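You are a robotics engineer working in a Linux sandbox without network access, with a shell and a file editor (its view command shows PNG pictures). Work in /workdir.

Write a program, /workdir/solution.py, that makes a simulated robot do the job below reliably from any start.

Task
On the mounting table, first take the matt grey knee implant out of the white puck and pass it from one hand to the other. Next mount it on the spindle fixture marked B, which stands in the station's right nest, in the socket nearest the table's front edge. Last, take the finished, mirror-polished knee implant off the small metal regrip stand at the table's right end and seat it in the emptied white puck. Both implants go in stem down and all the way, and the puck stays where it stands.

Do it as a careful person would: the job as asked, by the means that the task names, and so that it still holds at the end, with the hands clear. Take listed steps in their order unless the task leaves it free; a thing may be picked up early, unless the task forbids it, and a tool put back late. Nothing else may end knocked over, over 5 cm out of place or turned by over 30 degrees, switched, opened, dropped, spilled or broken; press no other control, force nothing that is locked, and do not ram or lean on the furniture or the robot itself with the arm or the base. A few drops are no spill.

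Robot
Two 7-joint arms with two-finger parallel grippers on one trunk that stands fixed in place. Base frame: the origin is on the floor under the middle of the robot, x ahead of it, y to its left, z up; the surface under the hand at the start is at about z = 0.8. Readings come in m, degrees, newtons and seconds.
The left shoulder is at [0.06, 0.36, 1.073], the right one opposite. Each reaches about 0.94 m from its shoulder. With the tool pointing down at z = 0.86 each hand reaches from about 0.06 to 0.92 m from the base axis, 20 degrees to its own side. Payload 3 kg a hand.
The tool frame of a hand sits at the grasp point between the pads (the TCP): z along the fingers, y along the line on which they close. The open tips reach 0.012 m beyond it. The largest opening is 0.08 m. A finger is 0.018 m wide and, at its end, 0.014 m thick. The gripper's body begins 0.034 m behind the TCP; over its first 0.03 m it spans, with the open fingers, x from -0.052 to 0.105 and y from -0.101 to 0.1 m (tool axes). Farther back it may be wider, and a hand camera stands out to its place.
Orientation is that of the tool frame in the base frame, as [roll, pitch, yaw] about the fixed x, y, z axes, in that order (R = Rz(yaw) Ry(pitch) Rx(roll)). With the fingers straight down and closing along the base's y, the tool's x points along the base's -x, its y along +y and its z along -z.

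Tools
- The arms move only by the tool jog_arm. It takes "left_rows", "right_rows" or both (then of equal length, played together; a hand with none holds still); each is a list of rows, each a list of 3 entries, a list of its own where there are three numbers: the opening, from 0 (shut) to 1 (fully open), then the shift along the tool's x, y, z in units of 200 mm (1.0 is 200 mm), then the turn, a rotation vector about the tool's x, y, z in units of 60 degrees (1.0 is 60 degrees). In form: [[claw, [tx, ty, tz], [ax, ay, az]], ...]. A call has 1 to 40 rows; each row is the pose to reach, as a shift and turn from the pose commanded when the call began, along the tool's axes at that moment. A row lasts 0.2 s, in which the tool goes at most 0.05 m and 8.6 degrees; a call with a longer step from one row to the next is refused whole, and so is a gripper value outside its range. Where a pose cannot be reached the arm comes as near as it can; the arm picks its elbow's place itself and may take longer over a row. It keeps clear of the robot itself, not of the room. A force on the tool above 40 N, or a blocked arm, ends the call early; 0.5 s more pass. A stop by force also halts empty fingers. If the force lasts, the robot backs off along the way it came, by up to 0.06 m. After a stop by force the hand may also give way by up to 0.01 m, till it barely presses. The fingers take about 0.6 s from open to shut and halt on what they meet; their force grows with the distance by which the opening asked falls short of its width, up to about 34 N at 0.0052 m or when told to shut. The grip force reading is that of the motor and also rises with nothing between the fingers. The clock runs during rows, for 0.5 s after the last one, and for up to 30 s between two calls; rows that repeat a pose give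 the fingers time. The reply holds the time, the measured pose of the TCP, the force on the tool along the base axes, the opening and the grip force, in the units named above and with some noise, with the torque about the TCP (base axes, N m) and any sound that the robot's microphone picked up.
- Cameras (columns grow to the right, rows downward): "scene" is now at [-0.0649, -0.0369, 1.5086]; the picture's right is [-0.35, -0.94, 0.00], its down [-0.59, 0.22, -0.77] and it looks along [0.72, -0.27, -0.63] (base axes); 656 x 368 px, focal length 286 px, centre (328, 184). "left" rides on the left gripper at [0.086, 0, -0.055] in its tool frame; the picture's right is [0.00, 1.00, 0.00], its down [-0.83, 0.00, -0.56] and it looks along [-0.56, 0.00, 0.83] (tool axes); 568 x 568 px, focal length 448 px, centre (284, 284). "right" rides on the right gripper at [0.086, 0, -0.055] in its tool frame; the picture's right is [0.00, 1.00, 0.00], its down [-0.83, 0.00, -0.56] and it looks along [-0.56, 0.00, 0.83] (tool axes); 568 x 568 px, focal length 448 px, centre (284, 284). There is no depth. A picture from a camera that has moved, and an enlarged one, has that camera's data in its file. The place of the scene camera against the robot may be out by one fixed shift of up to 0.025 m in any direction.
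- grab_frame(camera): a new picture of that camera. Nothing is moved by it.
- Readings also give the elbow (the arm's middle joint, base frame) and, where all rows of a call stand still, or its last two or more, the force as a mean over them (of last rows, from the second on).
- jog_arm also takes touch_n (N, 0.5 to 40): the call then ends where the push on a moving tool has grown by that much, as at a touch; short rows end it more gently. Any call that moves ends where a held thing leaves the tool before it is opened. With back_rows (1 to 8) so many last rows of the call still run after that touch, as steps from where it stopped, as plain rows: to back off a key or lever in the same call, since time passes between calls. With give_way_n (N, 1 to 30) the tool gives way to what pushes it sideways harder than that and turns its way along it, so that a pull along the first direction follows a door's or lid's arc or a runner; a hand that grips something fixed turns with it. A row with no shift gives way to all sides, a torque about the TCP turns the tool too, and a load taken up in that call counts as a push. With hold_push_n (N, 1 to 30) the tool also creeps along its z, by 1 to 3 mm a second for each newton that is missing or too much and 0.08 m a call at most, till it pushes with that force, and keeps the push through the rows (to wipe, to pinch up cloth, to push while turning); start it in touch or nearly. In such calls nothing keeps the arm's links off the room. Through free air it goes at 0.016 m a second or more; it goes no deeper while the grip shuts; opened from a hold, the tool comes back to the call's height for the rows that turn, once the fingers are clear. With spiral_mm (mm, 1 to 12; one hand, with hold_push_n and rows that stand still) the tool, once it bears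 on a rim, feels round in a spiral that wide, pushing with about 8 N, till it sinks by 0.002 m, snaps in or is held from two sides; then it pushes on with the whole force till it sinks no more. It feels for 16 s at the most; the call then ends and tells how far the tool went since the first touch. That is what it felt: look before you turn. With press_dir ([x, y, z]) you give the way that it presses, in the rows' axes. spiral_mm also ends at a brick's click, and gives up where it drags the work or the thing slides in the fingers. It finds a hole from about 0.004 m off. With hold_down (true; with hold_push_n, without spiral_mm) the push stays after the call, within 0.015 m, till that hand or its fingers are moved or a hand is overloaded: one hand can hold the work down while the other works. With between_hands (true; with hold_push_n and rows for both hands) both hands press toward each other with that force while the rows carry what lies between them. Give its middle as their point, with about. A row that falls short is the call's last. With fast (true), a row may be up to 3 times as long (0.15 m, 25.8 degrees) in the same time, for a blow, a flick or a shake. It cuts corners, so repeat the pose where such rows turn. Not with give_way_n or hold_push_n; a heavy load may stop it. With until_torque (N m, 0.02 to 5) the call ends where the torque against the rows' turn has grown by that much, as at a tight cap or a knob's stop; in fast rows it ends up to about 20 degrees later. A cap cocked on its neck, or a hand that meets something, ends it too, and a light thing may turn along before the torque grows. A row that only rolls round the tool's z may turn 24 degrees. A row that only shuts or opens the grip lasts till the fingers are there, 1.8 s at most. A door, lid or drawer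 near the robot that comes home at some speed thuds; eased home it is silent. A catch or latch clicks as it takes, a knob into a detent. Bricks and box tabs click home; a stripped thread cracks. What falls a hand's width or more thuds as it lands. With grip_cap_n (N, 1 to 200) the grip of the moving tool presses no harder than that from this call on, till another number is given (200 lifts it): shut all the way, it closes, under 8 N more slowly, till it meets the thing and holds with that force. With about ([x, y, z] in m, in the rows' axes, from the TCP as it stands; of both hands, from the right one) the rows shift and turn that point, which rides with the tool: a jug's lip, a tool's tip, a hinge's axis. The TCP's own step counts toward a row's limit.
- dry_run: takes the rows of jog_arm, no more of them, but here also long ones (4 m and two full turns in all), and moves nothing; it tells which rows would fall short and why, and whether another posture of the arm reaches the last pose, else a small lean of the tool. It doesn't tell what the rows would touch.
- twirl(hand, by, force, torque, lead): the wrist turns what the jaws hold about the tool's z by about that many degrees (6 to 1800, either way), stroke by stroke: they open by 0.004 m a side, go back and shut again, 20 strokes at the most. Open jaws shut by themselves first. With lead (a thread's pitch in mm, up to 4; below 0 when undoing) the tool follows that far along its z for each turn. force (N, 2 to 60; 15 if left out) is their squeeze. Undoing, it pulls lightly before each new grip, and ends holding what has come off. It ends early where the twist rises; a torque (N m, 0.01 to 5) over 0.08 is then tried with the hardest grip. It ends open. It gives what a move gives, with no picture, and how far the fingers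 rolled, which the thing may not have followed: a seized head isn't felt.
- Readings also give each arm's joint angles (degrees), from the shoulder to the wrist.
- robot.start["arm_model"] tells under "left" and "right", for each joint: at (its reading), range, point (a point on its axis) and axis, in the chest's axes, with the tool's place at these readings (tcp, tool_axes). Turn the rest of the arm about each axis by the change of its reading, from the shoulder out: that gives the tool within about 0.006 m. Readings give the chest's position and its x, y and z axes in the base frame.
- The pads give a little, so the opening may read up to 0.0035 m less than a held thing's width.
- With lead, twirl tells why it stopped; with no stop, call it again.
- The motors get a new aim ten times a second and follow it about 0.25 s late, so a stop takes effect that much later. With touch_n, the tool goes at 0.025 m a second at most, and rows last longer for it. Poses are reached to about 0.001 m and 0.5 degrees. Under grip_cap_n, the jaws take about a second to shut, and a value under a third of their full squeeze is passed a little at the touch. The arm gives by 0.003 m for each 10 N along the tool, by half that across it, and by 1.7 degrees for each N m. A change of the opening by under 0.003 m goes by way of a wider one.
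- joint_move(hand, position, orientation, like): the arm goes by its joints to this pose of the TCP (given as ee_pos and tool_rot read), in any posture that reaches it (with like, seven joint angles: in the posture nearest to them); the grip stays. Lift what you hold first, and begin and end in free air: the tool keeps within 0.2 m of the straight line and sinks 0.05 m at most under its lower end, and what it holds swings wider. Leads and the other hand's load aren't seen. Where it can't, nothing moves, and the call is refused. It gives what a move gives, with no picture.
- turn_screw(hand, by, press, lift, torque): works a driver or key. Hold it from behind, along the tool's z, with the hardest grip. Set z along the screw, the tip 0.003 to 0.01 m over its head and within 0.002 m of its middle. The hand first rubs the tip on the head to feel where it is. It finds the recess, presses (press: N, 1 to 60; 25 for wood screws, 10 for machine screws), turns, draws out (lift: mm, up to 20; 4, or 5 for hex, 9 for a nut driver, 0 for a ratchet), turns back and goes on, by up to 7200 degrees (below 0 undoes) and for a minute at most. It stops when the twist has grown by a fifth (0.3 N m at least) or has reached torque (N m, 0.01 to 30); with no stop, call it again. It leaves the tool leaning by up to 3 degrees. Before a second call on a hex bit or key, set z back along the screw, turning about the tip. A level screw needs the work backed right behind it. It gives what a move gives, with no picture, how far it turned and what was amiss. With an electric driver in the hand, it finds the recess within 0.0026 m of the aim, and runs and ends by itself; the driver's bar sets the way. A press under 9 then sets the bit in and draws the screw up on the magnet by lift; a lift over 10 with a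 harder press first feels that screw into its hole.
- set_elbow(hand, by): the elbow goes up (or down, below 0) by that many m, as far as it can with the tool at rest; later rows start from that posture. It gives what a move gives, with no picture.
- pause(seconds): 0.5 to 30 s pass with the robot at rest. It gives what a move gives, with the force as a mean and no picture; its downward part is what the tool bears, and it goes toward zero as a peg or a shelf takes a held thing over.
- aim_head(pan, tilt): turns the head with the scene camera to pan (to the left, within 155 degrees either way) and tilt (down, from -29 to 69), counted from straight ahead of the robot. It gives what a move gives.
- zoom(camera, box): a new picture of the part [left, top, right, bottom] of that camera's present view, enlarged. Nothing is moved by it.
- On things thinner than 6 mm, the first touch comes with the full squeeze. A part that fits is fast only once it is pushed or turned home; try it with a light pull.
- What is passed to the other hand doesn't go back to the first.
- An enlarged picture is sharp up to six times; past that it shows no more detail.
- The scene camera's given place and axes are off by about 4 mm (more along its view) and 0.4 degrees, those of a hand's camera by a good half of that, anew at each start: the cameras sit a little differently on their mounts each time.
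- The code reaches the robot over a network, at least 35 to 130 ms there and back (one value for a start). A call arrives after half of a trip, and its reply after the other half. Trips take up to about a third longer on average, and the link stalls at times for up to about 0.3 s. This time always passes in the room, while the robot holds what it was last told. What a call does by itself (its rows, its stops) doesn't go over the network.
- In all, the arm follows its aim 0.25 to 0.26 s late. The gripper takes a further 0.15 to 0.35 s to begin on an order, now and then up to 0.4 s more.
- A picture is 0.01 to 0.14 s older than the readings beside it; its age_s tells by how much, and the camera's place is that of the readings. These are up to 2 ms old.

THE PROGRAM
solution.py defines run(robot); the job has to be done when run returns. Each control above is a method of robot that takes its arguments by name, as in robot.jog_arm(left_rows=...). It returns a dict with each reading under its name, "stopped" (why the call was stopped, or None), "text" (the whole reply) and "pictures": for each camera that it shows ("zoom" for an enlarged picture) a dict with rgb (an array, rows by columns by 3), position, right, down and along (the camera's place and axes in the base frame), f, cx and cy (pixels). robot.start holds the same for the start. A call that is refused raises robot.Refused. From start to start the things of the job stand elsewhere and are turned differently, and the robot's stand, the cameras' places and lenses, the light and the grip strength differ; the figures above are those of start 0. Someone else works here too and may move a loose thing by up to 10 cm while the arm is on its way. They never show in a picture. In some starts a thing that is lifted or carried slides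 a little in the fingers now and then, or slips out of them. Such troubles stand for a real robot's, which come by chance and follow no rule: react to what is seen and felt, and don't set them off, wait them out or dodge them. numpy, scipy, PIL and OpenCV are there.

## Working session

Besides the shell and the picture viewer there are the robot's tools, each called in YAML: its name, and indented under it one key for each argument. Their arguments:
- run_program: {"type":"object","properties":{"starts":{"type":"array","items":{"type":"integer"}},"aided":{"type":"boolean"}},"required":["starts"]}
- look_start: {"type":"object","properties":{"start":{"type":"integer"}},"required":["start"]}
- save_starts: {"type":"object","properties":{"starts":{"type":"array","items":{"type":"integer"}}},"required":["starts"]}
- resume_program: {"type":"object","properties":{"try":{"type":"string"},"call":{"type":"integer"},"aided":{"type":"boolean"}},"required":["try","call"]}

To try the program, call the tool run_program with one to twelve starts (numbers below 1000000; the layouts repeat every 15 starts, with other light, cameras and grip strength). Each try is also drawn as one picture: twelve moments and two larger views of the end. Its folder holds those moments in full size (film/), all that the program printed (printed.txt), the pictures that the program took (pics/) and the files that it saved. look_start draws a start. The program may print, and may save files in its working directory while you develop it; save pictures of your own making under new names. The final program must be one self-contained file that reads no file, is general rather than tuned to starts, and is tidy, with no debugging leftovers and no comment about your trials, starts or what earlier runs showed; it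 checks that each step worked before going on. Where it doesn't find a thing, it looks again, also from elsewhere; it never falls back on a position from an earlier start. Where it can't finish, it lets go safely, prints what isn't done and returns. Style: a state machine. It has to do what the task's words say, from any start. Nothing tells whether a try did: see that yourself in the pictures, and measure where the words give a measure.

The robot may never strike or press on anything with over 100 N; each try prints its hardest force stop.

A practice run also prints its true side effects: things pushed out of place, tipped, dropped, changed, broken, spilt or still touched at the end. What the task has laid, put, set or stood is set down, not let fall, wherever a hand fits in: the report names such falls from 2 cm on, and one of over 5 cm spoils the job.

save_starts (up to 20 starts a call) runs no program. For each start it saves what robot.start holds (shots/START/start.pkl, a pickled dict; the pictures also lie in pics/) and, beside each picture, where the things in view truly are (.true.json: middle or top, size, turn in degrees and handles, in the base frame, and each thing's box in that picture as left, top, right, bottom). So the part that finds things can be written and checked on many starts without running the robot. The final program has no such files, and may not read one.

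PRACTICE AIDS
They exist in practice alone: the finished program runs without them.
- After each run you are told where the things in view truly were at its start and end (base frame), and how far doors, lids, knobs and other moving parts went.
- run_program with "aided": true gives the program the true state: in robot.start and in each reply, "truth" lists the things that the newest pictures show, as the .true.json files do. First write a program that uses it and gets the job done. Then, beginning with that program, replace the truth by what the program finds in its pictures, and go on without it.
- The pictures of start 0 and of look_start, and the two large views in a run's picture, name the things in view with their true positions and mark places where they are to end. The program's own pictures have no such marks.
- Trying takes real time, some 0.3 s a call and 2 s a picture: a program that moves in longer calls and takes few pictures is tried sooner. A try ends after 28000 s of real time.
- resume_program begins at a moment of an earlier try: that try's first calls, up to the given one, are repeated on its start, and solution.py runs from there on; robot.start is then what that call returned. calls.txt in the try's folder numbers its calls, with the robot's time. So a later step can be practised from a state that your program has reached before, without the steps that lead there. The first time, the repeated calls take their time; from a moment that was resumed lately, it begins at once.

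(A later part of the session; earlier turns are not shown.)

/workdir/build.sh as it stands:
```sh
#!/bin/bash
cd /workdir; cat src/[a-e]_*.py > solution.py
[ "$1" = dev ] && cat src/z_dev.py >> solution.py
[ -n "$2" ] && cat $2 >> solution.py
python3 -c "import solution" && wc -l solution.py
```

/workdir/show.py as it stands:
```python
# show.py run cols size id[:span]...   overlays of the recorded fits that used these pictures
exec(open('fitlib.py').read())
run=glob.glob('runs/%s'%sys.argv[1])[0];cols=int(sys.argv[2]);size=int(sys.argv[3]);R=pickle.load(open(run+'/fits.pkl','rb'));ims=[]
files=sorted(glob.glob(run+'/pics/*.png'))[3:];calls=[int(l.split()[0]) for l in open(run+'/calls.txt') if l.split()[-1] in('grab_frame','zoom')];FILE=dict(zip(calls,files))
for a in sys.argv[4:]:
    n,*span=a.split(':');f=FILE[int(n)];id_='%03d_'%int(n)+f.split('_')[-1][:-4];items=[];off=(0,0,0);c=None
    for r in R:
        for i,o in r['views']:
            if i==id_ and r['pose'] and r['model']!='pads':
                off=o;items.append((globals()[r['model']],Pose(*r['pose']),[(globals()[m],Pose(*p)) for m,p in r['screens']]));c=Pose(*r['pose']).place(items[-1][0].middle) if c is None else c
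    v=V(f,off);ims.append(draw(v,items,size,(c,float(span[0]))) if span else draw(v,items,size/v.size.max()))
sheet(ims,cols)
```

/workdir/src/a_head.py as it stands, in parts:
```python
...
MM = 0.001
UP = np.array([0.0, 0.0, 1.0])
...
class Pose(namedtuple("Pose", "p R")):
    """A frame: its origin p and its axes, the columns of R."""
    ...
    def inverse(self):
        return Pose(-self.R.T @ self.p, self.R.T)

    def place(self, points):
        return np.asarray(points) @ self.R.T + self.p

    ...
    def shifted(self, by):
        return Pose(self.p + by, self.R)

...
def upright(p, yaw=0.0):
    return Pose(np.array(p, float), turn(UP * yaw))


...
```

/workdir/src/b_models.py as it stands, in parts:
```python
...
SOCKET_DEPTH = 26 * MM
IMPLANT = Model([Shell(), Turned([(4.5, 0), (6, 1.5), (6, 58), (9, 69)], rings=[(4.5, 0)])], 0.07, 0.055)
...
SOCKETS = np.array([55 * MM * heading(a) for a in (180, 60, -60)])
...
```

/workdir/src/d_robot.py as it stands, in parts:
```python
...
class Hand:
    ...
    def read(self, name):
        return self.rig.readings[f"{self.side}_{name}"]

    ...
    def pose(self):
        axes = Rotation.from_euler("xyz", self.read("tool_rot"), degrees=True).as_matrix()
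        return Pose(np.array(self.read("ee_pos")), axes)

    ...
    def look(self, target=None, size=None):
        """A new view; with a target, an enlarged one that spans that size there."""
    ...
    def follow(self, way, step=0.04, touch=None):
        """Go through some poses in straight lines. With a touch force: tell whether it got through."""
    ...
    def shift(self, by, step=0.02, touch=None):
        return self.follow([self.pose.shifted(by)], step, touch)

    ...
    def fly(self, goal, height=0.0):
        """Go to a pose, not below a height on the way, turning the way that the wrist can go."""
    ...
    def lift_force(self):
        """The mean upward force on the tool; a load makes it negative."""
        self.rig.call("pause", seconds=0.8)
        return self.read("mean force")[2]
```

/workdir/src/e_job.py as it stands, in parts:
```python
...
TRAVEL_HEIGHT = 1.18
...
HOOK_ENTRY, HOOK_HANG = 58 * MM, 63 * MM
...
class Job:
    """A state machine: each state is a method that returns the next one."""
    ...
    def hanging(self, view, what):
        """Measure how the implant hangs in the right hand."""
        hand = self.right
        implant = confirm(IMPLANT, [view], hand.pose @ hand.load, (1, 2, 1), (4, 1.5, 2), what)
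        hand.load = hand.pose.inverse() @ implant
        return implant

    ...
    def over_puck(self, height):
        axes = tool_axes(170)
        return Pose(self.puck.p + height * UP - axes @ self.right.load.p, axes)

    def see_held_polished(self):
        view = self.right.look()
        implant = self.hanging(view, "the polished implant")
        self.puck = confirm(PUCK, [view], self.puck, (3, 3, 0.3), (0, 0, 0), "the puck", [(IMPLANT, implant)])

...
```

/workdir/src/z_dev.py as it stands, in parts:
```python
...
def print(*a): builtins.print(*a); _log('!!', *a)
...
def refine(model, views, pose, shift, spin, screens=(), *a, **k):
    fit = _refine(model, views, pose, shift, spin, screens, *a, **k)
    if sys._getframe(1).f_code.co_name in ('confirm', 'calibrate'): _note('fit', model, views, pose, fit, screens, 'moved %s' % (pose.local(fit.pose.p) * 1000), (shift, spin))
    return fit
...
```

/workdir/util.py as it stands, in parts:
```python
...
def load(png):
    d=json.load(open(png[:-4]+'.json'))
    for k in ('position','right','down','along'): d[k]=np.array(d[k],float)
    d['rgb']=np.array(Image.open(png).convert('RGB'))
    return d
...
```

```bash
cd /workdir; for s in 7 8 9; do echo; echo == $s; cut -c1-200 runs/022_start$s/log.txt | tail -22; done
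```

```text
== 7
== clear_right
   41 t83 jog right 5 [0.6788, 0.0467, 1.1548] g79.9 F [0.7, -0.8, -0.5] q [25, 45, 18, 41, -13, 96, -140]  
   42 t85 jog right 7 [0.676, -0.1323, 1.1829] g79.9 F [0.5, -0.5, -0.2] q [6, 19, 18, 77, -6, 84, -154]  
   43 t87 jog right 18 [0.7332, -0.1327, 1.1824] g79.9 F [1.1, 0.4, 0.2] q [11, 50, 14, 26, 0, 110, -121]  
!! clear_right: the right hand fell short of its aim
== clear_right
   44 t88 jog right 4 [0.7322, -0.1334, 1.1539] g79.9 F [0.0, 0.1, 0.6] q [8, 40, 15, 48, 1, 99, -122]  
   45 t89 jog right 3 [0.733, -0.1314, 1.1842] g79.9 F [0.2, -0.1, 0.3] q [10, 48, 14, 29, 0, 109, -121]  
   46 t90 jog right 13 [0.7329, -0.1313, 1.1839] g79.9 F [0.4, 0.4, 0.0] q [10, 48, 14, 29, 0, 109, -121]  
!! clear_right: the right hand fell short of its aim
== clear_right
   47 t92 jog right 4 [0.7342, -0.1301, 1.1543] g79.9 F [1.0, 0.8, 0.7] q [8, 40, 15, 48, 2, 98, -122]  
   48 t93 jog right 3 [0.733, -0.1319, 1.1842] g79.9 F [0.3, -0.2, -0.1] q [10, 47, 14, 30, 0, 108, -121]  
   49 t94 jog right 13 [0.7361, -0.1329, 1.1835] g79.9 F [0.7, 0.2, 0.3] q [10, 49, 14, 27, 1, 109, -118]  
!! clear_right: the right hand fell short of its aim
== clear_right
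   50 t95 jog right 4 [0.7365, -0.1336, 1.1527] g79.9 F [0.9, -0.4, -0.3] q [8, 40, 14, 49, 4, 97, -120]  
   51 t96 jog right 3 [0.7355, -0.1314, 1.1837] g79.9 F [-0.3, 0.6, 0.1] q [10, 48, 14, 30, 2, 108, -119]  
   52 t97 jog right 13 [0.7367, -0.1314, 1.1831] g79.9 F [0.3, -0.5, 0.0] q [10, 49, 14, 27, 1, 109, -118]  
!! clear_right: the right hand fell short of its aim
== give_up
!! Not done: mounting the matt implant on fixture B; seating the polished implant in the puck

== 8
   18 t39 jog right 14 [0.3219, -0.3182, 1.0038] g79.7 F [-0.1, -0.1, 0.4] q [68, -94, -53, 174, -68, 96, 81]  
   20 t40 jog right 14 [0.3216, -0.318, 1.0039] g79.7 F [0.5, -0.9, -0.4] q [68, -94, -53, 174, -68, 96, 81]  
!! find_matt: the right hand fell short of its aim
== find_matt
   21 t43 jog right 14 [0.3779, -0.4508, 1.3202] g79.7 F [0.1, -0.2, -0.2] q [83, -70, -34, 110, -42, 128, 40]  
search FULL_PUCK ['023_scene'] score 0.55 p [ 431.4 -351.9  822.9] yaw -89.6 lean 0.0 ERR [ 3.4 -1.9  2.9] yaw 0.4 tilt 0.0/0 rival 0.39 2.9s
   24 t51 jog right 14 [0.3373, -0.2865, 1.0054] g79.7 F [0.6, -0.1, 0.5] q [68, -70, -46, 170, -60, 80, 98]  
   26 t53 jog right 14 [0.3352, -0.3333, 1.0044] g79.7 F [-0.4, 1.1, -0.3] q [60, -90, -54, 174, -68, 88, 65]  
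!! find_matt: the right hand fell short of its aim
== find_matt
   27 t56 jog right 13 [0.3396, -0.4493, 1.339] g79.7 F [0.1, -0.1, -0.2] q [73, -67, -31, 111, -36, 127, 37]  
search FULL_PUCK ['029_scene'] score 0.53 p [ 431.6 -359.9  821.9] yaw -89.0 lean 0.0 ERR [ 3.6 -9.9  1.9] yaw 1.0 tilt 0.0/0 rival 0.41 2.8s
   30 t63 jog right 13 [0.3195, -0.3394, 1.0191] g79.7 F [1.3, -0.9, 0.3] q [62, -99, -51, 174, -65, 97, 65]  
!! find_matt: the right hand fell short of its aim
== find_matt
   31 t66 jog right 14 [0.2996, -0.4499, 1.3597] g79.7 F [-0.3, 0.7, 0.2] q [69, -66, -26, 110, -32, 130, 36]  
search FULL_PUCK ['033_scene'] score 0.57 p [ 427.9 -354.1  822.8] yaw -89.1 lean 0.0 ERR [-0.1 -4.1  2.8] yaw 0.9 tilt 0.0/0 rival 0.41 2.6s
   34 t74 jog right 15 [0.3474, -0.272, 1.0068] g79.7 F [-0.4, -1.0, 0.0] q [55, -53, -33, 168, -46, 64, 100]  
   36 t78 jog right 14 [0.3335, -0.3459, 1.0062] g79.7 F [0.3, -0.1, -0.2] q [-50, -99, 58, 174, 68, 90, -38]  
!! find_matt: the right hand fell short of its aim
== give_up
!! Not done: passing the matt implant to the other hand; mounting the matt implant on fixture B; seating the polished implant in the puck

== 9
   18 t40 jog right 15 [0.313, -0.2676, 1.0069] g80.1 F [0.5, -0.2, 0.4] q [-23, -89, 57, 174, 57, 78, 2]  
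   20 t42 jog right 14 [0.3222, -0.2919, 1.0081] g80.1 F [0.9, -0.2, 0.2] q [-36, -99, 59, 174, 66, 89, -24]  
!! find_matt: the right hand fell short of its aim
== find_matt
   21 t45 jog right 14 [0.3781, -0.4511, 1.3193] g80.1 F [-0.3, -0.4, 0.1] q [-52, -41, 21, 116, 14, 103, -33]  
search FULL_PUCK ['023_scene'] score 0.55 p [ 424.8 -309.1  822.9] yaw -91.6 lean 0.0 ERR [13.8 -9.1  2.9] yaw -1.6 tilt 0.0/0 rival 0.38 3.0s
   24 t53 jog right 15 [0.3295, -0.244, 1.0052] g80.1 F [0.8, -0.4, 0.8] q [-26, -83, 61, 168, 55, 74, 20]  
   26 t55 jog right 14 [0.3273, -0.3041, 1.0077] g80.1 F [0.0, -0.1, -0.5] q [-41, -99, 58, 174, 67, 90, -32]  
!! find_matt: the right hand fell short of its aim
== find_matt
   27 t58 jog right 14 [0.3388, -0.4506, 1.3387] g80.1 F [-0.3, -0.5, 0.5] q [-56, -45, 19, 115, 14, 108, -37]  
search FULL_PUCK ['029_scene'] score 0.57 p [ 424.5 -309.4  822.9] yaw -90.2 lean 0.0 ERR [13.5 -9.4  2.9] yaw -0.2 tilt 0.0/0 rival 0.42 2.7s
   30 t66 jog right 14 [0.3135, -0.2881, 1.0175] g80.1 F [0.9, 0.6, 0.3] q [-33, -99, 56, 174, 61, 88, -18]  
!! find_matt: the right hand fell short of its aim
== find_matt
   31 t69 jog right 15 [0.301, -0.4518, 1.3606] g80.1 F [0.5, -0.4, 0.6] q [-46, -46, 12, 114, 9, 112, -35]  
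search FULL_PUCK ['033_scene'] score 0.53 p [ 423.1 -307.5  823.2] yaw -87.4 lean 0.0 ERR [12.1 -7.5  3.2] yaw 2.6 tilt 0.0/0 rival 0.37 2.6s
   34 t77 jog right 16 [0.3415, -0.2253, 1.0034] g80.1 F [0.6, 0.7, 0.9] q [-29, -80, 64, 163, 55, 75, 32]  
   36 t79 jog right 14 [0.3266, -0.2985, 1.0068] g80.1 F [-0.1, 0.0, 0.0] q [-39, -99, 59, 174, 67, 89, -27]  
!! find_matt: the right hand fell short of its aim
== give_up
!! Not done: passing the matt implant to the other hand; mounting the matt implant on fixture B; seating the polished implant in the puck
```

```bash
cd /workdir && python3 - <<'E'
import json,glob
for s in range(15):
    T={}
    for f in glob.glob(f'shots/{s}/pics/*.true.json'):
        d=json.load(open(f))
        for t in (d if isinstance(d,list) else d.get('things',d)):
            T[t['name']]=t
    def g(n,k='centre'):
        t=T.get(n); 
        return None if t is None else (t.get(k) or t.get('top'),t.get('yaw'))
    print(s,'matt',g('matt knee implant'),'pol',g('polished knee implant'),'fix',g('spindle fixture'),'sock',g('fixture B socket 1','top'))
print(list(T))
E
```

```text
0 matt ([0.53, -0.3, 0.859], -90.0) pol ([0.695, -0.65, 1.029], -30.0) fix ([0.9, -0.01, 1.19], -90.0) sock ([0.845, -0.01, 1.03], -110.0)
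1 matt ([0.465, -0.3, 0.859], -90.0) pol ([0.645, -0.65, 1.029], -30.0) fix None sock ([0.795, -0.01, 1.03], -110.0)
2 matt ([0.578, -0.3, 0.859], -90.0) pol ([0.645, -0.65, 1.029], -30.0) fix None sock ([0.795, -0.01, 1.03], -110.0)
3 matt ([0.447, -0.3, 0.859], -90.0) pol ([0.645, -0.65, 1.029], -30.0) fix None sock ([0.795, -0.01, 1.03], -110.0)
4 matt ([0.452, -0.3, 0.859], -90.0) pol ([0.645, -0.65, 1.029], -30.0) fix ([0.85, -0.01, 1.19], -90.0) sock ([0.795, -0.01, 1.03], -110.0)
5 matt ([0.505, -0.3, 0.859], -90.0) pol ([0.695, -0.65, 1.029], -30.0) fix None sock ([0.845, -0.01, 1.03], -110.0)
6 matt ([0.552, -0.25, 0.859], -90.0) pol ([0.595, -0.6, 1.029], -30.0) fix ([0.8, 0.04, 1.19], -90.0) sock ([0.745, 0.04, 1.03], -110.0)
7 matt ([0.536, -0.25, 0.859], -90.0) pol ([0.695, -0.6, 1.029], -30.0) fix ([0.9, 0.04, 1.19], -90.0) sock ([0.845, 0.04, 1.03], -110.0)
8 matt ([0.428, -0.35, 0.859], -90.0) pol ([0.595, -0.7, 1.029], -30.0) fix ([0.8, -0.06, 1.19], -90.0) sock ([0.745, -0.06, 1.03], -110.0)
9 matt ([0.411, -0.3, 0.859], -90.0) pol ([0.578, -0.666, 1.029], 133.0) fix None sock ([0.745, -0.01, 1.03], -110.0)
10 matt ([0.593, -0.25, 0.859], -90.0) pol ([0.645, -0.6, 1.029], -30.0) fix ([0.85, 0.04, 1.19], -90.0) sock ([0.795, 0.04, 1.03], -110.0)
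11 matt ([0.454, -0.3, 0.859], -90.0) pol ([0.645, -0.65, 1.029], -30.0) fix None sock ([0.795, -0.01, 1.03], -110.0)
12 matt ([0.422, -0.3, 0.859], -90.0) pol ([0.595, -0.65, 1.029], -30.0) fix ([0.8, -0.01, 1.19], -90.0) sock ([0.745, -0.01, 1.03], -110.0)
13 matt ([0.56, -0.3, 0.859], -90.0) pol ([0.695, -0.65, 1.029], -30.0) fix ([0.9, -0.01, 1.19], -90.0) sock ([0.845, -0.01, 1.03], -110.0)
14 matt ([0.454, -0.3, 0.859], -90.0) pol ([0.595, -0.65, 1.029], -30.0) fix ([0.8, -0.01, 1.19], -90.0) sock ([0.745, -0.01, 1.03], -110.0)
['matt knee implant', 'fixture B socket 1', 'polished knee implant', 'white puck socket', 'spindle fixture']
```

```bash
cd /workdir && cat > solution.py <<'E'
def run(robot):
    def show(tag,r): print(tag,r['clock'],r['right_finger_gap'],r['right_finger_force'],r['right_wrist_force'],r.get('right_mean force'),r['stopped'])
    still=[[0,0,0],[0,0,0]]
    for i in range(4):
        r=robot.pause(seconds=0.8);show('p',r)
        g=r['right_finger_gap']+0.0036
        r=robot.jog_arm(right_rows=[[g/0.08]+still],grip_cap_n=200);show('loosen %.4f'%g,r)
        r=robot.jog_arm(right_rows=[[g/0.08]+still]*3);show('hold',r)
        r=robot.jog_arm(right_rows=[[g/0.08,[0,0,-0.02],[0,0,0]],[g/0.08]+still]);show('move',r)
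        r=robot.pause(seconds=0.8);show('p',r)
        robot.grab_frame(camera='right')
        r=robot.jog_arm(right_rows=[[0]+still],grip_cap_n=6);show('squeeze',r)
    r=robot.dry_run(right_rows=[[0,[0,0,-0.5],[0,0,0]],[0,[1.2,0,-0.5],[0,0,0]],[0,[-3,0,-0.5],[0,0,0]]]);print(r.keys());print(r['text'])
    r=robot.dry_run(right_rows=[[0,[0,0,-0.5],[0,0,0]]]);print({k:v for k,v in r.items() if k!='truth'})
E
```

```text
(no output)
```

resume_program:
  try: "022_start0"
  call: 85
  aided: true

```text
start 0: the program ran to its end; ended at 207 s after 30 calls; force stops 0; side effects: polished on the floor; picture: runs/023_start0/film.png
truly, at the start (base frame, m): matt knee implant middle [0.53, -0.3, 0.859], turned -90.0 degrees; fixture B socket 1 top [0.845, -0.01, 1.03], turned -110.0 degrees; polished knee implant middle [0.695, -0.65, 1.029], turned -30.0 degrees; white puck socket top [0.53, -0.3, 0.82], turned -90.0 degrees; spindle fixture middle [0.9, -0.01, 1.19], turned -90.0 degrees
truly, at the end (base frame, m): matt knee implant middle [0.843, -0.009, 1.069], turned -99.0 degrees; fixture B socket 1 top [0.845, -0.01, 1.03], turned -110.0 degrees; white puck socket top [0.536, -0.297, 0.82], turned -88.0 degrees; carrier puck middle [0.536, -0.297, 0.823], turned -88.0 degrees; catch tray middle [0.695, -0.02, 0.807], turned -90.0 degrees; right turning nest middle [0.9, -0.01, 0.959], turned to -0.0 degrees (shut 0.0, open 360.0); catch tray middle [0.695, 0.3, 0.807], turned -90.0 degrees; spindle fixture middle [0.9, -0.01, 1.19], turned -90.0 degrees; right table drawer middle [0.621, -0.568, 0.665], slid to 0.0 (shut 0.0, open 0.38); left turning nest middle [0.9, 0.31, 0.959], turned to 0.0 degrees (shut 0.0, open 360.0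); spindle fixture middle [0.9, 0.31, 1.19], turned -90.0 degrees; middle table drawer middle [0.62, 0.257, 0.665], slid to 0.0 (shut 0.0, open 0.38)
truly, parts that move: right turning nest turns from 0 (shut) to 360 (open) degrees: -0 at the start, -0 to -0 on the way, -0 at the end; left turning nest turns from 0 (shut) to 360 (open) degrees: 0 at the start, 0 to 0 on the way, 0 at the end; middle table drawer slides from 0 (shut) to 380 (open) mm: 0 at the start, 0 to 0 on the way, 0 at the end; right table drawer slides from 0 (shut) to 380 (open) mm: 0 at the start, 0 to 0 on the way, 0 at the end
p 172.7 0.0462 6.4 [0.5, -0.2, -2.3] [-0.15, 0.08, -3.03] None
loosen 0.0498 174.1 0.0498 0.0 [-0.8, 0.5, -1.4] [-0.05, 0.14, -0.84] None
hold 175.3 0.0498 0.1 [1.0, 0.6, -0.8] [0.04, -0.13, -0.11] None
move 176.4 0.0498 0.2 [0.3, -0.2, 0.6] None None
p 177.8 0.0498 0.1 [0.2, 0.6, -0.3] [-0.2, -0.12, 0.17] None
squeeze 182.4 0.0003 0.8 [0.8, -0.4, -0.5] [-0.03, -0.12, 0.05] None
p 183.8 0.0003 0.8 [0.6, 0.3, -0.6] [0.19, 0.14, 0.08] None
loosen 0.0039 184.9 0.0037 0.0 [-0.7, 0.1, -0.7] [-0.17, -0.07, 0.06] None
hold 186.1 0.0037 0.1 [0.2, -0.5, -0.3] [0.15, -0.03, 0.08] None
move 187.2 0.0037 0.0 [-0.1, 0.2, -0.1] None None
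p 188.6 0.0037 0.0 [-0.2, -0.3, -1.0] [-0.12, -0.16, 0.31] None
squeeze 190.5 0.0003 0.0 [-0.7, -0.6, 0.2] [0.03, 0.06, -0.14] None
p 191.9 0.0003 0.0 [0.4, -0.3, 0.3] [0.06, 0.1, -0.11] None
loosen 0.0039 193.3 0.0048 0.0 [0.3, 0.0, 0.2] [0.02, -0.21, 0.2] None
hold 194.5 0.0048 0.1 [0.5, -0.6, 0.2] [0.09, -0.14, -0.25] None
move 195.6 0.0048 0.2 [-0.6, 0.5, 0.1] None None
p 197.0 0.0048 0.0 [0.6, 0.7, -0.1] [-0.04, -0.13, -0.08] None
squeeze 198.7 0.0001 26.8 [0.2, -0.7, 0.5] [0.01, -0.09, -0.11] None
p 200.1 0.0001 26.7 [-0.2, -0.6, -1.0] [-0.04, 0.19, -0.04] None
loosen 0.0037 201.4 0.0038 0.0 [0.4, -0.1, -0.2] [0.31, -0.05, -0.02] None
hold 202.6 0.0038 0.0 [-0.5, -0.5, 0.1] [0.09, 0.08, 0.14] None
move 203.7 0.0038 0.0 [-0.1, -0.9, 0.1] None None
p 205.1 0.0038 0.1 [0.2, 0.1, 0.4] [0.14, -0.08, 0.11] None
squeeze 206.3 0.0002 19.7 [-0.3, 0.7, 0.3] [0.2, -0.29, -0.14] None
dict_keys(['stopped', 'text', 'right hand would fall short', 'truth', 'pictures'])
right hand would fall short: row 3 (row 3: the arm is stretched; short by 0.277 m and 0.0 degrees; no clear posture reaches the last pose from here)
{'stopped': None, 'text': 'every row is in reach', 'every row is in reach': '', 'pictures': {}}
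```

```bash
cd /workdir && ls runs/023_start0 runs/023_start0/pics runs/023_start0/film; cat runs/023_start0/calls.txt | tail -32 | head -12; ls runs/022_start0/pics | tail -12; python3 - <<'E'
from PIL import Image
import glob
fs=sorted(glob.glob('/workdir/runs/022_start0/pics/*.png'))
print(len(fs),fs[-8:])
E
```

```text
runs/023_start0:
calls.txt
film
film.png
pics
printed.txt
solution.py

runs/023_start0/film:
00_0s.png
01_14s.png
02_39s.png
03_59s.png
04_70s.png
05_91s.png
06_102s.png
07_124s.png
08_143s.png
09_162s.png
10_193s.png
11_207s.png

runs/023_start0/pics:
114_right.json
114_right.png
122_right.json
122_right.png
130_right.json
130_right.png
138_right.json
138_right.png
84 168.2 s grab_frame
85 171.3 s jog_arm
86 172.7 s pause
87 174.1 s jog_arm
88 175.3 s jog_arm
89 176.4 s jog_arm
90 177.8 s pause
91 177.9 s grab_frame
92 182.4 s jog_arm
93 183.8 s pause
94 184.9 s jog_arm
95 186.1 s jog_arm
104_right.json
104_right.png
109_right.json
109_right.png
113_right.json
113_right.png
116_right.json
116_right.png
119_right.json
119_right.png
123_right.json
123_right.png
34 ['/workdir/runs/022_start0/pics/091_right.png', '/workdir/runs/022_start0/pics/094_right.png', '/workdir/runs/022_start0/pics/104_right.png', '/workdir/runs/022_start0/pics/109_right.png', '/workdir/runs/022_start0/pics/113_right.png', '/workdir/runs/022_start0/pics/116_right.png', '/workdir/runs/022_start0/pics/119_right.png', '/workdir/runs/022_start0/pics/123_right.png']
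```

```bash
cd /workdir && cp solution.py tmp/exp_loosen.py && ./build.sh dev && cat vt.py | head -50 && python3 show.py 022_start0 2 700 84:0.12 76:0.12
```

```text
1009 solution.py
import glob,json,time,pickle,sys
from util import load
for f in ('a_head','b_models','c_vision'): exec(open('/workdir/src/%s.py'%f).read())
np.set_printoptions(precision=2,suppress=True,linewidth=170)
def V(f,off=(0,0,0)):
    p=load(f);v=View(p,np.array(off,float));v.rgb=p['rgb'];v.name=f;return v
def draw(v,items,zoom=1.0,crop=None,edges=False):
    im=v.rgb[...,::-1].copy()
    if edges: im=np.dstack([np.clip(np.hypot(*v.edges.transpose(2,0,1))*255,0,255).astype(np.uint8)]*3)
    o=np.zeros(2)
    if crop is not None:
        c,size=crop;uv=v.project(c);h=v.f*size/2/v.camera.local(c)[2];o=uv-h;zoom=zoom/(2*h)
        n=int(round(2*h*zoom));im=cv2.warpAffine(im,np.array([[zoom,0,-o[0]*zoom],[0,zoom,-o[1]*zoom]]),(n,n),flags=cv2.INTER_CUBIC)
    else:
        im=cv2.warpAffine(im,np.array([[zoom,0,0],[0,zoom,0]],float),tuple((v.size*zoom).astype(int)),flags=cv2.INTER_CUBIC)
    cols=[(0,0,255),(0,255,0),(255,128,0),(0,255,255)]
    for k,it in enumerate(items):
        m,pose=it[:2];P,T=m.edges(pose,v.camera.p,it[2] if len(it)>2 else ())
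        for u in (v.project(pose.place(P))-o)*zoom:
            if np.abs(u).max()<5000: cv2.circle(im,tuple(np.round(u*16).astype(int)),18,cols[k%4],-1,cv2.LINE_AA,4)
    cv2.putText(im,v.name[-30:],(3,12),0,0.4,(0,255,255),1)
    return im
def sheet(ims,cols,out='tmp/a.png'):
    h=max(i.shape[0] for i in ims);w=max(i.shape[1] for i in ims);rows=-(-len(ims)//cols)
    S=np.zeros((rows*h,cols*w,3),np.uint8)
    for k,i in enumerate(ims): S[k//cols*h:k//cols*h+i.shape[0],k%cols*w:k%cols*w+i.shape[1]]=i
    cv2.imwrite(out,S)
```

View /workdir/tmp/a.png

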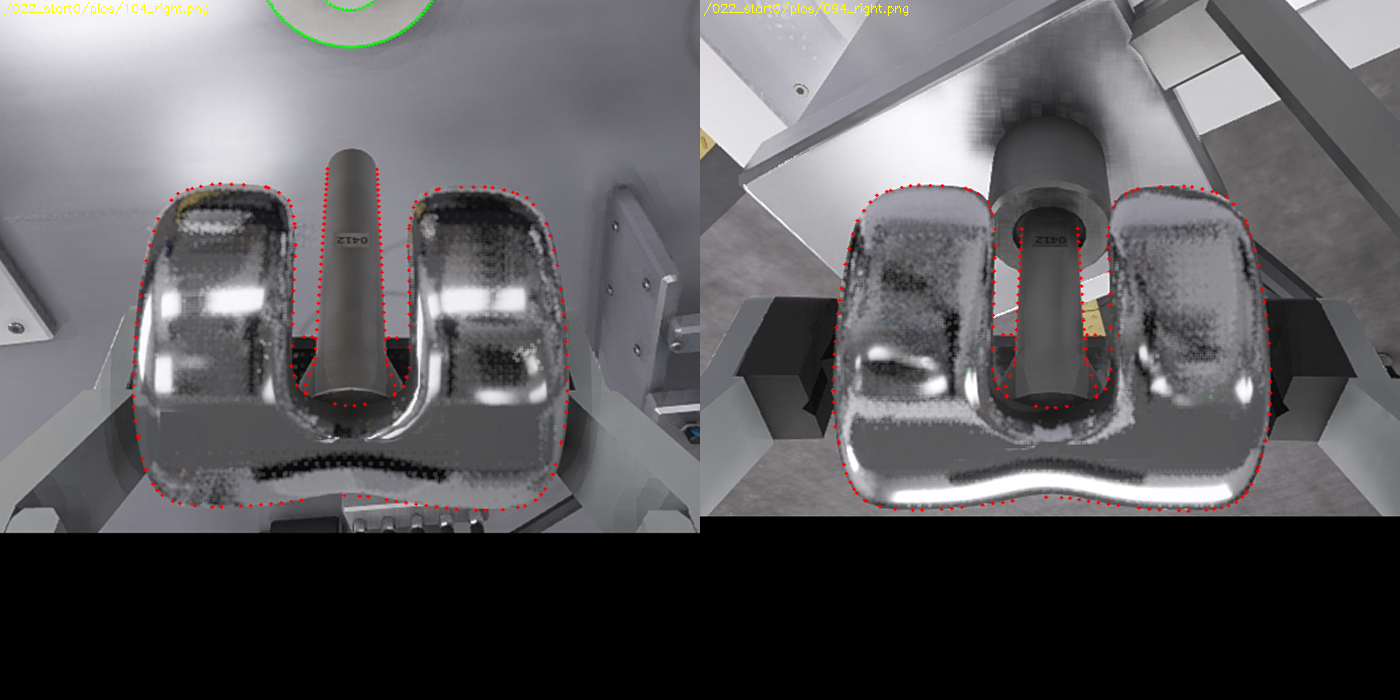

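View /workdir/runs/023_start0/film.png

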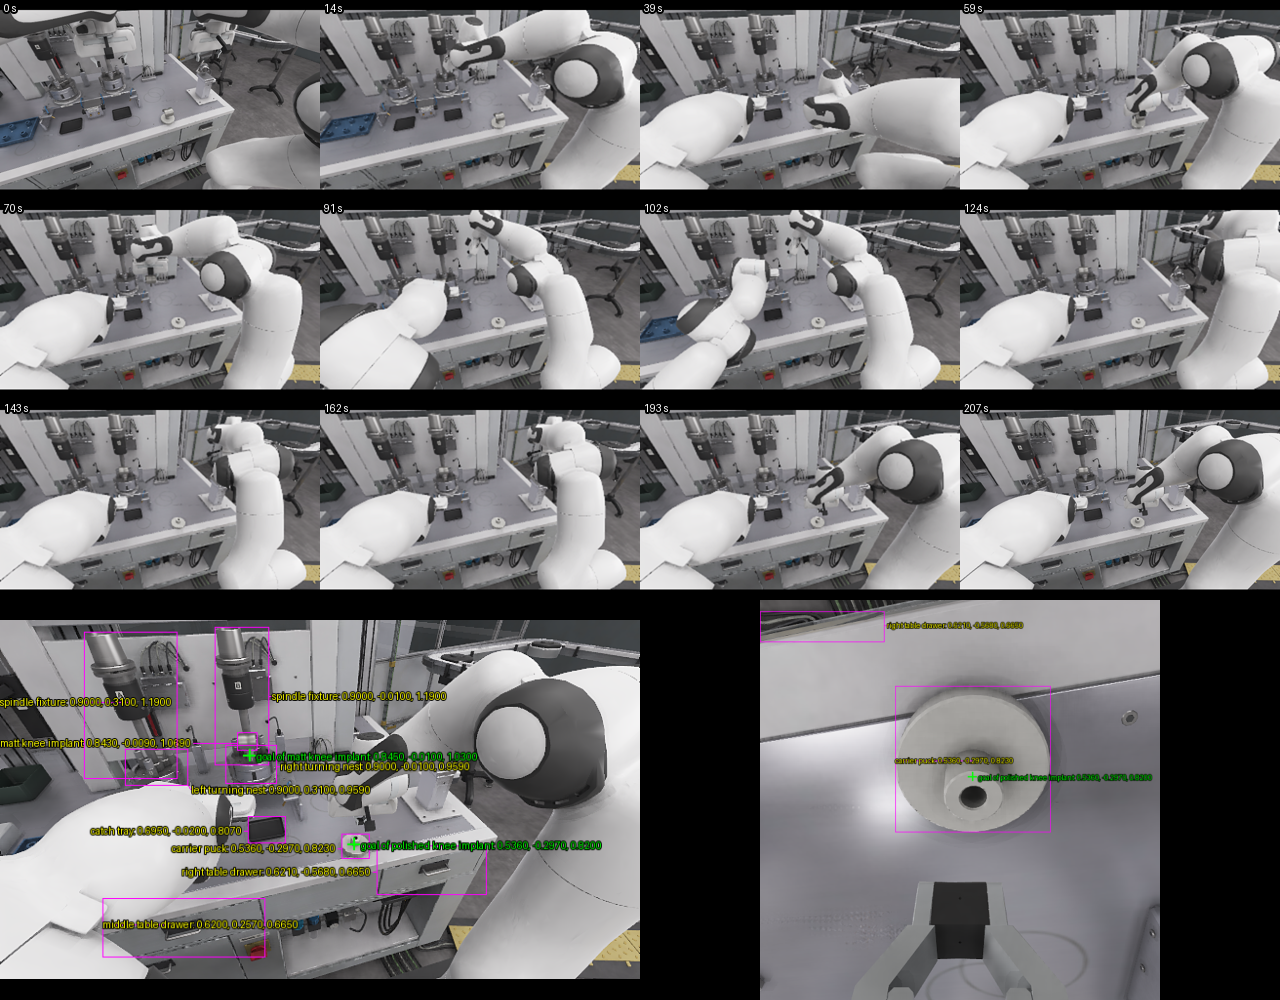

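```bash
cd /workdir && cat > resume.py <<'E'
# resume.py try state 'python statements' -> tmp/extra.py: goes on from a recorded try with what it had measured
import sys,pickle,numpy as np
run,call,body=sys.argv[1],int(sys.argv[2]),open(sys.argv[3]).read()
R=[r for r in pickle.load(open('runs/%s/fits.pkl'%run,'rb')) if int(r['views'][0][0][:3])<=call and r['pose']]
off={}
for r in R:
    for i,o in r['views']:
        if r['model']!='pads' and i[4:] in('left','right'): off[i[4:]]=list(map(float,o))
last={r['model']:tuple(np.array(x).tolist() for x in r['pose']) for r in R}
open('tmp/extra.py','w').write('''
def run(robot):
    robot.start['pictures']={c:robot.grab_frame(camera=c)['pictures'][c] for c in ('left','right')}
    job=Job(robot);left,right=job.left,job.right
    P={k:Pose(np.array(p),np.array(R)) for k,(p,R) in %r.items()}
    for k,o in %r.items(): getattr(job,k).offset=np.array(o)
    job.puck=P.get('PUCK');job.fixture=P.get('FIXTURE');job.stand=P.get('STAND');job.implant=P.get('IMPLANT')
    job.socket=P.get('SOCKET') or (job.fixture and upright(min(job.fixture.place(SOCKETS), key=lambda p: p[0])))
'''%(last,off)+''.join('    '+l+'\n' for l in body.split('\n')))
E
cat > tmp/body.py <<'E'
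hand=right;hand.opening=0.048
hand.load = hand.pose.inverse() @ upright(hand.pose.p - HOOK_HANG * UP, job.implant.yaw)
hand.shift(0.05 * UP, 0.01);print('w',hand.lift_force(),hand.gap)
job.hanging(hand.look(),'x')
hand.fly(job.over_puck(0.17),TRAVEL_HEIGHT);print('w',hand.lift_force(),hand.gap)
job.hanging(hand.look(),'x')
hand.follow([job.over_puck(0.1), job.over_puck(SOCKET_DEPTH + 15 * MM)], 0.03)
for d in ((2,0),(0,2),(-2,0),(0,-2),(1.4,1.4),(5,0)):
    d=np.array([*d,0])*MM
    hand.follow([job.over_puck(SOCKET_DEPTH + 6 * MM).shifted(d)], 0.01)
    job.see_held_polished()
    w=hand.lift_force()
    ok=hand.follow([job.over_puck(SOCKET_DEPTH - 4 * MM).shifted(d)], 0.0025,touch=5)
    print(d*1000,ok,w,hand.lift_force(),hand.gap)
    try: refine(IMPLANT,[hand.look()],hand.pose@hand.load,[.001,.002,.003],(5,2,2))
    except Trouble as t: print(t)
    t=[t for t in job.rig.readings['truth'] if 'polished' in t['name']];print([(x['centre'],x['tilt']) for x in t])
E
python3 resume.py 022_start0 79 tmp/body.py && ./build.sh dev tmp/extra.py
```

```text
1035 solution.py
```

resume_program:
  try: "022_start0"
  call: 79
  aided: true

```text
start 0: the program ran to its end; ended at 216 s after 45 calls; force stops 0; side effects: polished is still touched; picture: runs/024_start0/film.png
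truly, at the start (base frame, m): matt knee implant middle [0.53, -0.3, 0.859], turned -90.0 degrees; fixture B socket 1 top [0.845, -0.01, 1.03], turned -110.0 degrees; polished knee implant middle [0.695, -0.65, 1.029], turned -30.0 degrees; white puck socket top [0.53, -0.3, 0.82], turned -90.0 degrees; spindle fixture middle [0.9, -0.01, 1.19], turned -90.0 degrees
truly, at the end (base frame, m): matt knee implant middle [0.843, -0.009, 1.069], turned -99.0 degrees; fixture B socket 1 top [0.845, -0.01, 1.03], turned -110.0 degrees; polished knee implant middle [0.562, -0.305, 0.867], turned 80.0 degrees; white puck socket top [0.53, -0.3, 0.82], turned -90.0 degrees; carrier puck middle [0.53, -0.3, 0.823], turned -90.0 degrees; catch tray middle [0.695, -0.02, 0.807], turned -90.0 degrees; right turning nest middle [0.9, -0.01, 0.959], turned to -0.0 degrees (shut 0.0, open 360.0); right table drawer middle [0.621, -0.568, 0.665], slid to 0.0 (shut 0.0, open 0.38); spindle fixture middle [0.9, -0.01, 1.19], turned -90.0 degrees; left turning nest middle [0.9, 0.31, 0.959], turned to 0.0 degrees (shut 0.0, open 360.0); spindle fixture middle [0.9, 0.31, 1.19], turned -90.0 degrees; middle table drawer middle [0.62, 0.257, 0.665], slid to 0.0 (shut 0.0, open 0.38)
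truly, parts that move: right turning nest turns from 0 (shut) to 360 (open) degrees: -0 at the start, -0 to -0 on the way, -0 at the end; left turning nest turns from 0 (shut) to 360 (open) degrees: 0 at the start, 0 to 0 on the way, 0 at the end; middle table drawer slides from 0 (shut) to 380 (open) mm: 0 at the start, 0 to 0 on the way, 0 at the end; right table drawer slides from 0 (shut) to 380 (open) mm: 0 at the start, 0 to 0 on the way, 0 at the end
w -3.19 0.0488
w -3.26 0.0489
[2. 0. 0.] True -3.01 -0.44 0.0489
[([0.536, -0.301, 0.885], 5)]
[0. 2. 0.] True -2.99 -3.1 0.0488
[([0.536, -0.298, 0.88], 52)]
[-2.  0.  0.] True -3.2 -2.92 0.0489
[([0.552, -0.304, 0.873], 53)]
[ 0. -2.  0.] True -3.15 -2.86 0.0489
[([0.56, -0.305, 0.867], 59)]
[1.4 1.4 0. ] True -2.89 -2.99 0.0489
[([0.56, -0.304, 0.867], 59)]
[5. 0. 0.] True -3.18 -3.01 0.0489
[([0.562, -0.305, 0.867], 60)]
```

```bash
cd /workdir && for r in 014 015 016 017 018 019; do for d in runs/${r}_*; do echo "=== $d"; cut -c1-170 $d/printed.txt | head -28; break; done; done; echo; cat x6.py | head -70
```

```text
=== runs/014_start4
0.088 45.9 46.4 46.6 45.3 47.0 46.4 46.2 45.4 52.0 45.0 45.5 45.0 46.9 46.0 45.7 44.6 44.9 -29.0 0
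0.084 50.4 45.1 44.4 45.6 46.1 60.0 60.0 60.3 60.2 60.1 60.0 49.3 44.7 45.0 46.7 47.0 46.1 -39.0 5
0.08 44.7 45.7 45.3 45.7 59.7 60.0 60.2 60.0 60.3 59.9 60.1 59.8 60.0 45.0 44.7 45.6 46.7 -37.0 5
0.074 44.8 45.7 59.9 59.9 59.9 59.9 60.0 59.8 60.0 60.1 60.2 59.9 60.2 60.0 60.1 47.1 46.9 -38.0 5
0.068 45.2 46.8 60.2 60.1 60.3 60.1 59.9 60.4 60.0 60.0 60.0 60.3 60.1 60.0 59.9 46.6 46.1 -47.0 5
0.064 46.2 59.7 60.0 60.0 60.0 60.4 60.1 60.1 59.7 60.1 60.3 60.1 60.2 60.0 59.6 46.3 45.1 -46.0 5
0.06 46.0 44.6 60.2 60.0 60.3 60.1 60.0 59.8 45.8 60.1 60.2 60.2 60.2 60.1 60.2 54.2 45.4 49.0 5
0.056 45.1 60.0 60.3 60.1 60.1 60.2 60.1 45.9 44.3 46.2 60.0 60.3 59.8 60.2 59.8 46.6 46.2 52.0 5
0.052 63.1 59.9 60.1 60.1 60.0 60.0 45.5 45.7 45.8 46.0 59.8 59.9 59.9 60.0 59.9 46.2 45.9 53.0 5
=== runs/015_start0
f 33.8
7 11.1 [ 0.9 -0.3 33.6] 0 0.0598  
8 14.7 [ 1.1  0.4 36.9] 2 0.06  
9 16.7 [-215.6 -105.1  137.4] 90 0.0  stopped in row 7 (right hand): the held thing left
lost 9
=== runs/016_start0
f 33.5 0.0376 [-0.8, -0.3, -0.4]
7 13.1 [ 0.6  1.1 17.5] 1 0.0376  
15 42.5 [ 0.2  4.3 18.9] 6 0.0387  
=== runs/017_start4
loose (array([ 0.7,  0.1, 18.4]), 0, -90.0, 0.048) [-0.1, 0.2, 0.3]
hang (array([-0.4,  1.1, 24.5]), 0, -90.0, 0.048) [1.7, 0.5, -3.1]
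squeeze (array([-0.5,  4.7, 18.7]), 6, -90.0, 0.0391) [-0.9, 0.5, -0.5]
up (array([-0.4,  4.5, 18.5]), 6, -90.0, 0.0392) [-0.7, 0.8, -2.5]
there (array([-0.1,  5.6, 18.1]), 6, -100.0, 0.0391)
[ 139.   55.  -97.  141. -139.   24. -161.]
0.041 0.0673 [0.4, -0.1, -0.2] (array([ 0.4,  5.5, 18.3]), 7, -100.0, 0.0383) [ 118.   52.  -87.  126. -145.   25. -158.]
0.037 0.0207 [-2.0, -3.6, 0.2] (array([ 0.7,  4.4, 16.9]), 6, -100.0, 0.037) [ 118.   52.  -86.  126. -145.   25. -158.]
0.033 0.0161 [-0.4, -3.3, -0.1] (array([ 0.1,  3.8, 16.6]), 4, -100.0, 0.0355) [ 118.   53.  -86.  126. -144.   26. -157.]
0.029 0.0165 [-1.4, -3.4, 0.2] (array([ 0.7,  2.9, 15.7]), 3, -100.0, 0.035) [ 117.   53.  -86.  126. -145.   26. -157.]
0.025 0.0313 [0.2, 0.6, 0.3] (array([ 0.7,  2.9, 15.6]), 4, -100.0, 0.0346) [ 117.   53.  -85.  126. -145.   26. -156.]
0.021 0.0155 [-1.1, -2.5, 1.1] (array([ 0.9,  2.2, 14.5]), 3, -100.0, 0.0332) [ 117.   54.  -84.  126. -144.   26. -156.]
=== runs/018_start0
sq [-0.2 -0.1 23.8] t1 y-90 g0.0455 5.6
up [-0.2 -0.4 23.6] t1 y-90 g0.0455
there [ 0.5  0.3 23.8] t1 y-100 g0.0455
took [-11.3  -0.7   4.2] t2 y-100 g0.0116 [-0.5, 0.0, 0.5] [ 1.2  0.2 22.6] t2 y-100 g0.0445
rel [-11.7   0.6   4.4] t2 y-100 g0.0116
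0 [-10.9  -0.6   4.3] t2 y-100 g0.0116   [  73.   49.  -61.   85. -146.   18. -171.]
3 [-8.5 -0.4  4. ] t4 y-100 g0.0116   [ 110.   32.  -81.  122. -145.   32. -178.]
7 [-6.  -0.2  4.3] t10 y-100 g0.0116   [ 109.   30.  -80.  122. -145.   32. -180.]
loose [17.  -1.6 -3.7] t52 y-100 g0.0481
=== runs/019_start0
there [ 0.2 -0.1 24.4] t0 g0.0461 None
took [-11.2  -0.1   1.3] t0 g0.0114
clear 40.1 [-11.6   0.5   1.1] t0 g0.0113
19 85.0 [-7.2 -0.1  3.9] t8 g0.0113  

def run(robot):
    job=Job(robot);h=job.right
    h.fly(Pose(np.array([0.53,-0.3,1.0]),tool_axes(170)));R=h.pose.R;p0=h.pose.p.copy();cmd=np.zeros(3);out=[]
    def rec(tag): out.append('%s %s'%(tag,np.round((h.pose.p-p0-cmd)*1000,1).tolist()))
    def jog(d,n=1,hold=0,**k):
        nonlocal cmd
        d=np.array(d)*MM;rows=[[1,(R.T@d*min(1,(i+1)/n)/0.2).tolist(),[0,0,0]] for i in range(n+hold)]
        job.rig.call('jog_arm',right_rows=rows,**k);cmd=cmd+d
    def flush(t): builtins.print(t,' '.join(out));out.clear()
    for i in range(8): job.rig.call('pause',seconds=0.5);rec('')
    flush('pause .5')
    for i in range(6): job.rig.call('pause',seconds=3);rec('')
    flush('pause 3')
    for i in range(8): jog([0,0,0]);rec('')
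    flush('still')
    for i in range(8): jog([0,0.5,0]);rec('')
    flush('y+.5')
    for i in range(8): jog([0,-0.5,0]);rec('')
    flush('y-.5')
    for i in range(8): jog([0.5,0,0]);rec('')
    flush('x+.5')
    for i in range(10): jog([0,0,-2]);rec('')
    flush('z-2')
    for i in range(10): jog([0,0,4 if i%2==0 else -4],2);rec('')
    flush('z+-4')
    for i in range(10): jog([0,0,4 if i%2==0 else -4],2,4);rec('')
    flush('z+-4 hold')
```

```bash
cd /workdir; cat runs/020_start0/printed.txt | cut -c1-420; echo; grep -v '^fit\|^search' runs/024_start0/log.txt | cut -c1-150 | head -30; grep '^fit' runs/024_start0/log.txt | cut -c1-200
```

```text
insert_matt: the stem did not enter the socket
insert_polished: the stem did not enter the puck
insert_polished: the stem did not enter the puck
aim_polished: the polished implant is not seen where it was expected
aim_polished: the polished implant is not seen where it was expected
aim_polished: the polished implant is not seen where it was expected
aim_polished: the polished implant is not seen where it was expected
Not done: seating the polished implant in the puck

   1 t159 jog right 8 [0.6951, -0.6497, 1.1061] g48.8 F [-0.2, 0.3, -3.9] q [-2, 31, -31, 74, 15, 80, 87]  
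   2 pause [-0.17, 0.1, -0.01] [-0.12, -0.1, -3.19]
!! w -3.19 0.0488
   4 t166 jog right 24 [0.5312, -0.3002, 1.0529] g48.9 F [0.0, 0.6, -2.8] q [23, -12, -15, 134, -4, 57, 21]  
   5 pause [-0.12, -0.17, 0.01] [0.04, 0.17, -3.26]
!! w -3.26 0.0489
   7 t170 jog right 7 [0.5301, -0.2994, 0.923] g48.9 F [0.3, -0.6, -2.4] q [22, 1, -15, 142, 1, 37, 17]  
   8 t171 jog right 3 [0.5314, -0.3, 0.9149] g48.9 F [0.6, -0.4, -3.9] q [22, 2, -15, 142, 1, 36, 16]  
   10 pause [0.07, -0.18, -0.24] [-0.03, -0.1, -3.01]
   11 t175 jog right 7 [0.5337, -0.3003, 0.9057] g48.9 F [-0.2, -1.1, -0.5] q [22, 4, -15, 142, 1, 34, 16]  
   12 pause [0.27, -0.01, -0.1] [0.03, -0.05, -0.44]
!! [2. 0. 0.] True -3.01 -0.44 0.0489
!! [([0.536, -0.301, 0.885], 5)]
   14 t178 jog right 3 [0.5301, -0.2974, 0.9138] g48.9 F [0.0, 0.7, -2.2] q [22, 2, -15, 142, 1, 36, 16]  
   16 pause [0.02, -0.11, -0.1] [0.15, -0.16, -2.99]
   17 t183 jog right 11 [0.5447, -0.2974, 0.8997] g48.8 F [1.2, -0.3, -3.6] q [22, 7, -14, 139, 2, 34, 16]  
   18 pause [-0.08, -0.01, 0.04] [0.07, -0.19, -3.1]
!! [0. 2. 0.] True -2.99 -3.1 0.0488
!! [([0.536, -0.298, 0.88], 52)]
   20 t186 jog right 4 [0.5439, -0.3025, 0.9105] g48.8 F [-0.2, 0.7, -3.1] q [22, 5, -15, 140, 2, 36, 15]  
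   22 pause [-0.02, -0.01, 0.01] [-0.11, 0.03, -3.2]
   23 t192 jog right 12 [0.561, -0.3037, 0.8926] g48.9 F [-0.1, 0.4, -3.4] q [21, 10, -14, 137, 4, 34, 13]  
   24 pause [0.03, 0.18, -0.08] [0.14, -0.08, -2.92]
!! [-2.  0.  0.] True -3.2 -2.92 0.0489
!! [([0.552, -0.304, 0.873], 53)]
   26 t195 jog right 4 [0.5627, -0.3067, 0.9032] g48.9 F [0.2, -0.1, -3.1] q [21, 8, -15, 136, 3, 36, 14]  
   28 pause [-0.01, 0.18, -0.17] [0.19, -0.03, -3.15]
   29 t200 jog right 11 [0.5713, -0.3057, 0.8845] g48.9 F [0.3, 0.2, -3.5] q [20, 12, -14, 135, 5, 34, 12]  
   30 pause [0.03, 0.05, -0.04] [-0.13, 0.0, -2.86]
!! [ 0. -2.  0.] True -3.15 -2.86 0.0489
fit IMPLANT ['003_right'] score 0.62 p [ 694.9 -649.5 1043.2] yaw -29.6 lean 0.4 ERR [0.2 0.4 0.2] yaw 0.4 tilt 0.4/1 moved [-0.3  0.1  0.1]
fit IMPLANT ['006_right'] score 0.57 p [ 531.1 -300.4  989.8] yaw 79.4 lean 0.1 ERR [ 0.1  0.6 -0.2] yaw 0.4 tilt 0.1/0 moved [-0.2  0.1 -0.2]
fit IMPLANT ['009_right'] score 0.59 p [ 531.2 -299.6  852. ] yaw 80.1 lean 0.3 ERR [-0.7  0.2 -0. ] yaw 0.1 tilt 0.3/0 moved [0.1 0.1 0.2]
fit PUCK ['009_right'] score 0.66 p [ 530.6 -299.5  819.4] yaw 0.0 lean 0.0 ERR [ 0.6  0.5 -0.6] yaw 0.0 tilt 0.0/0 moved [ 1.1  0.1 -0.7]
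fit IMPLANT ['015_right'] score 0.52 p [ 515.2 -295.7  854.5] yaw 78.2 lean 17.1 ERR [-0.5  0.2 -0.2] yaw -0.8 tilt 17.1/18 moved [-1.2 14.6  3.6]
fit PUCK ['015_right'] score 0.67 p [ 530.5 -299.5  819.1] yaw 0.0 lean 0.0 ERR [ 0.5  0.5 -0.9] yaw 0.0 tilt 0.0/0 moved [-0.1 -0.  -0.3]
fit IMPLANT ['021_right'] score 0.43 p [ 510.8 -297.4  858.8] yaw 79.8 lean 38.8 ERR [-0.1  0.1 -1.8] yaw -0.2 tilt 38.8/52 moved [-0.7 19.8  1.8]
fit PUCK ['021_right'] score 0.65 p [ 530.2 -299.3  819.1] yaw 0.0 lean 0.0 ERR [ 0.2  0.7 -0.9] yaw 0.0 tilt 0.0/0 moved [-0.3  0.2  0. ]
fit IMPLANT ['027_right'] score 0.53 p [ 523.1 -300.9  860.2] yaw 79.3 lean 53.3 ERR [-0.1  0.5 -0.5] yaw 0.3 tilt 53.3/53 moved [ 0.3 10.5  2.7]
fit PUCK ['027_right'] score 0.66 p [ 530.4 -299.6  819.2] yaw 0.0 lean 0.0 ERR [ 0.4  0.4 -0.8] yaw 0.0 tilt 0.0/0 moved [ 0.3 -0.3  0.1]
fit IMPLANT ['033_right'] score 0.54 p [ 530.7 -298.6  850.5] yaw 79.7 lean 53.3 ERR [ 0.4 -0.2 -0.2] yaw -0.3 tilt 53.3/53 moved [-0.2  0.4 -0.2]
fit PUCK ['033_right'] score 0.66 p [ 530.3 -299.7  819.1] yaw 0.0 lean 0.0 ERR [ 0.3  0.3 -0.9] yaw 0.0 tilt 0.0/0 moved [-0.1 -0.1 -0. ]
fit IMPLANT ['039_right'] score 0.53 p [ 535.9 -300.   850.9] yaw 79.8 lean 53.6 ERR [ 0.8  0.4 -1. ] yaw -0.2 tilt 53.6/53 moved [-0.4 -0.7  0.2]
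fit PUCK ['039_right'] score 0.65 p [ 530.4 -299.7  819. ] yaw 0.0 lean 0.0 ERR [ 0.4  0.3 -1. ] yaw 0.0 tilt 0.0/0 moved [ 0.1 -0.  -0.1]
```

```bash
cd /workdir && grep -n -A14 'insert_polished' runs/021_start0/log.txt | cut -c1-210 | head -60
```

```text
(no output)
```

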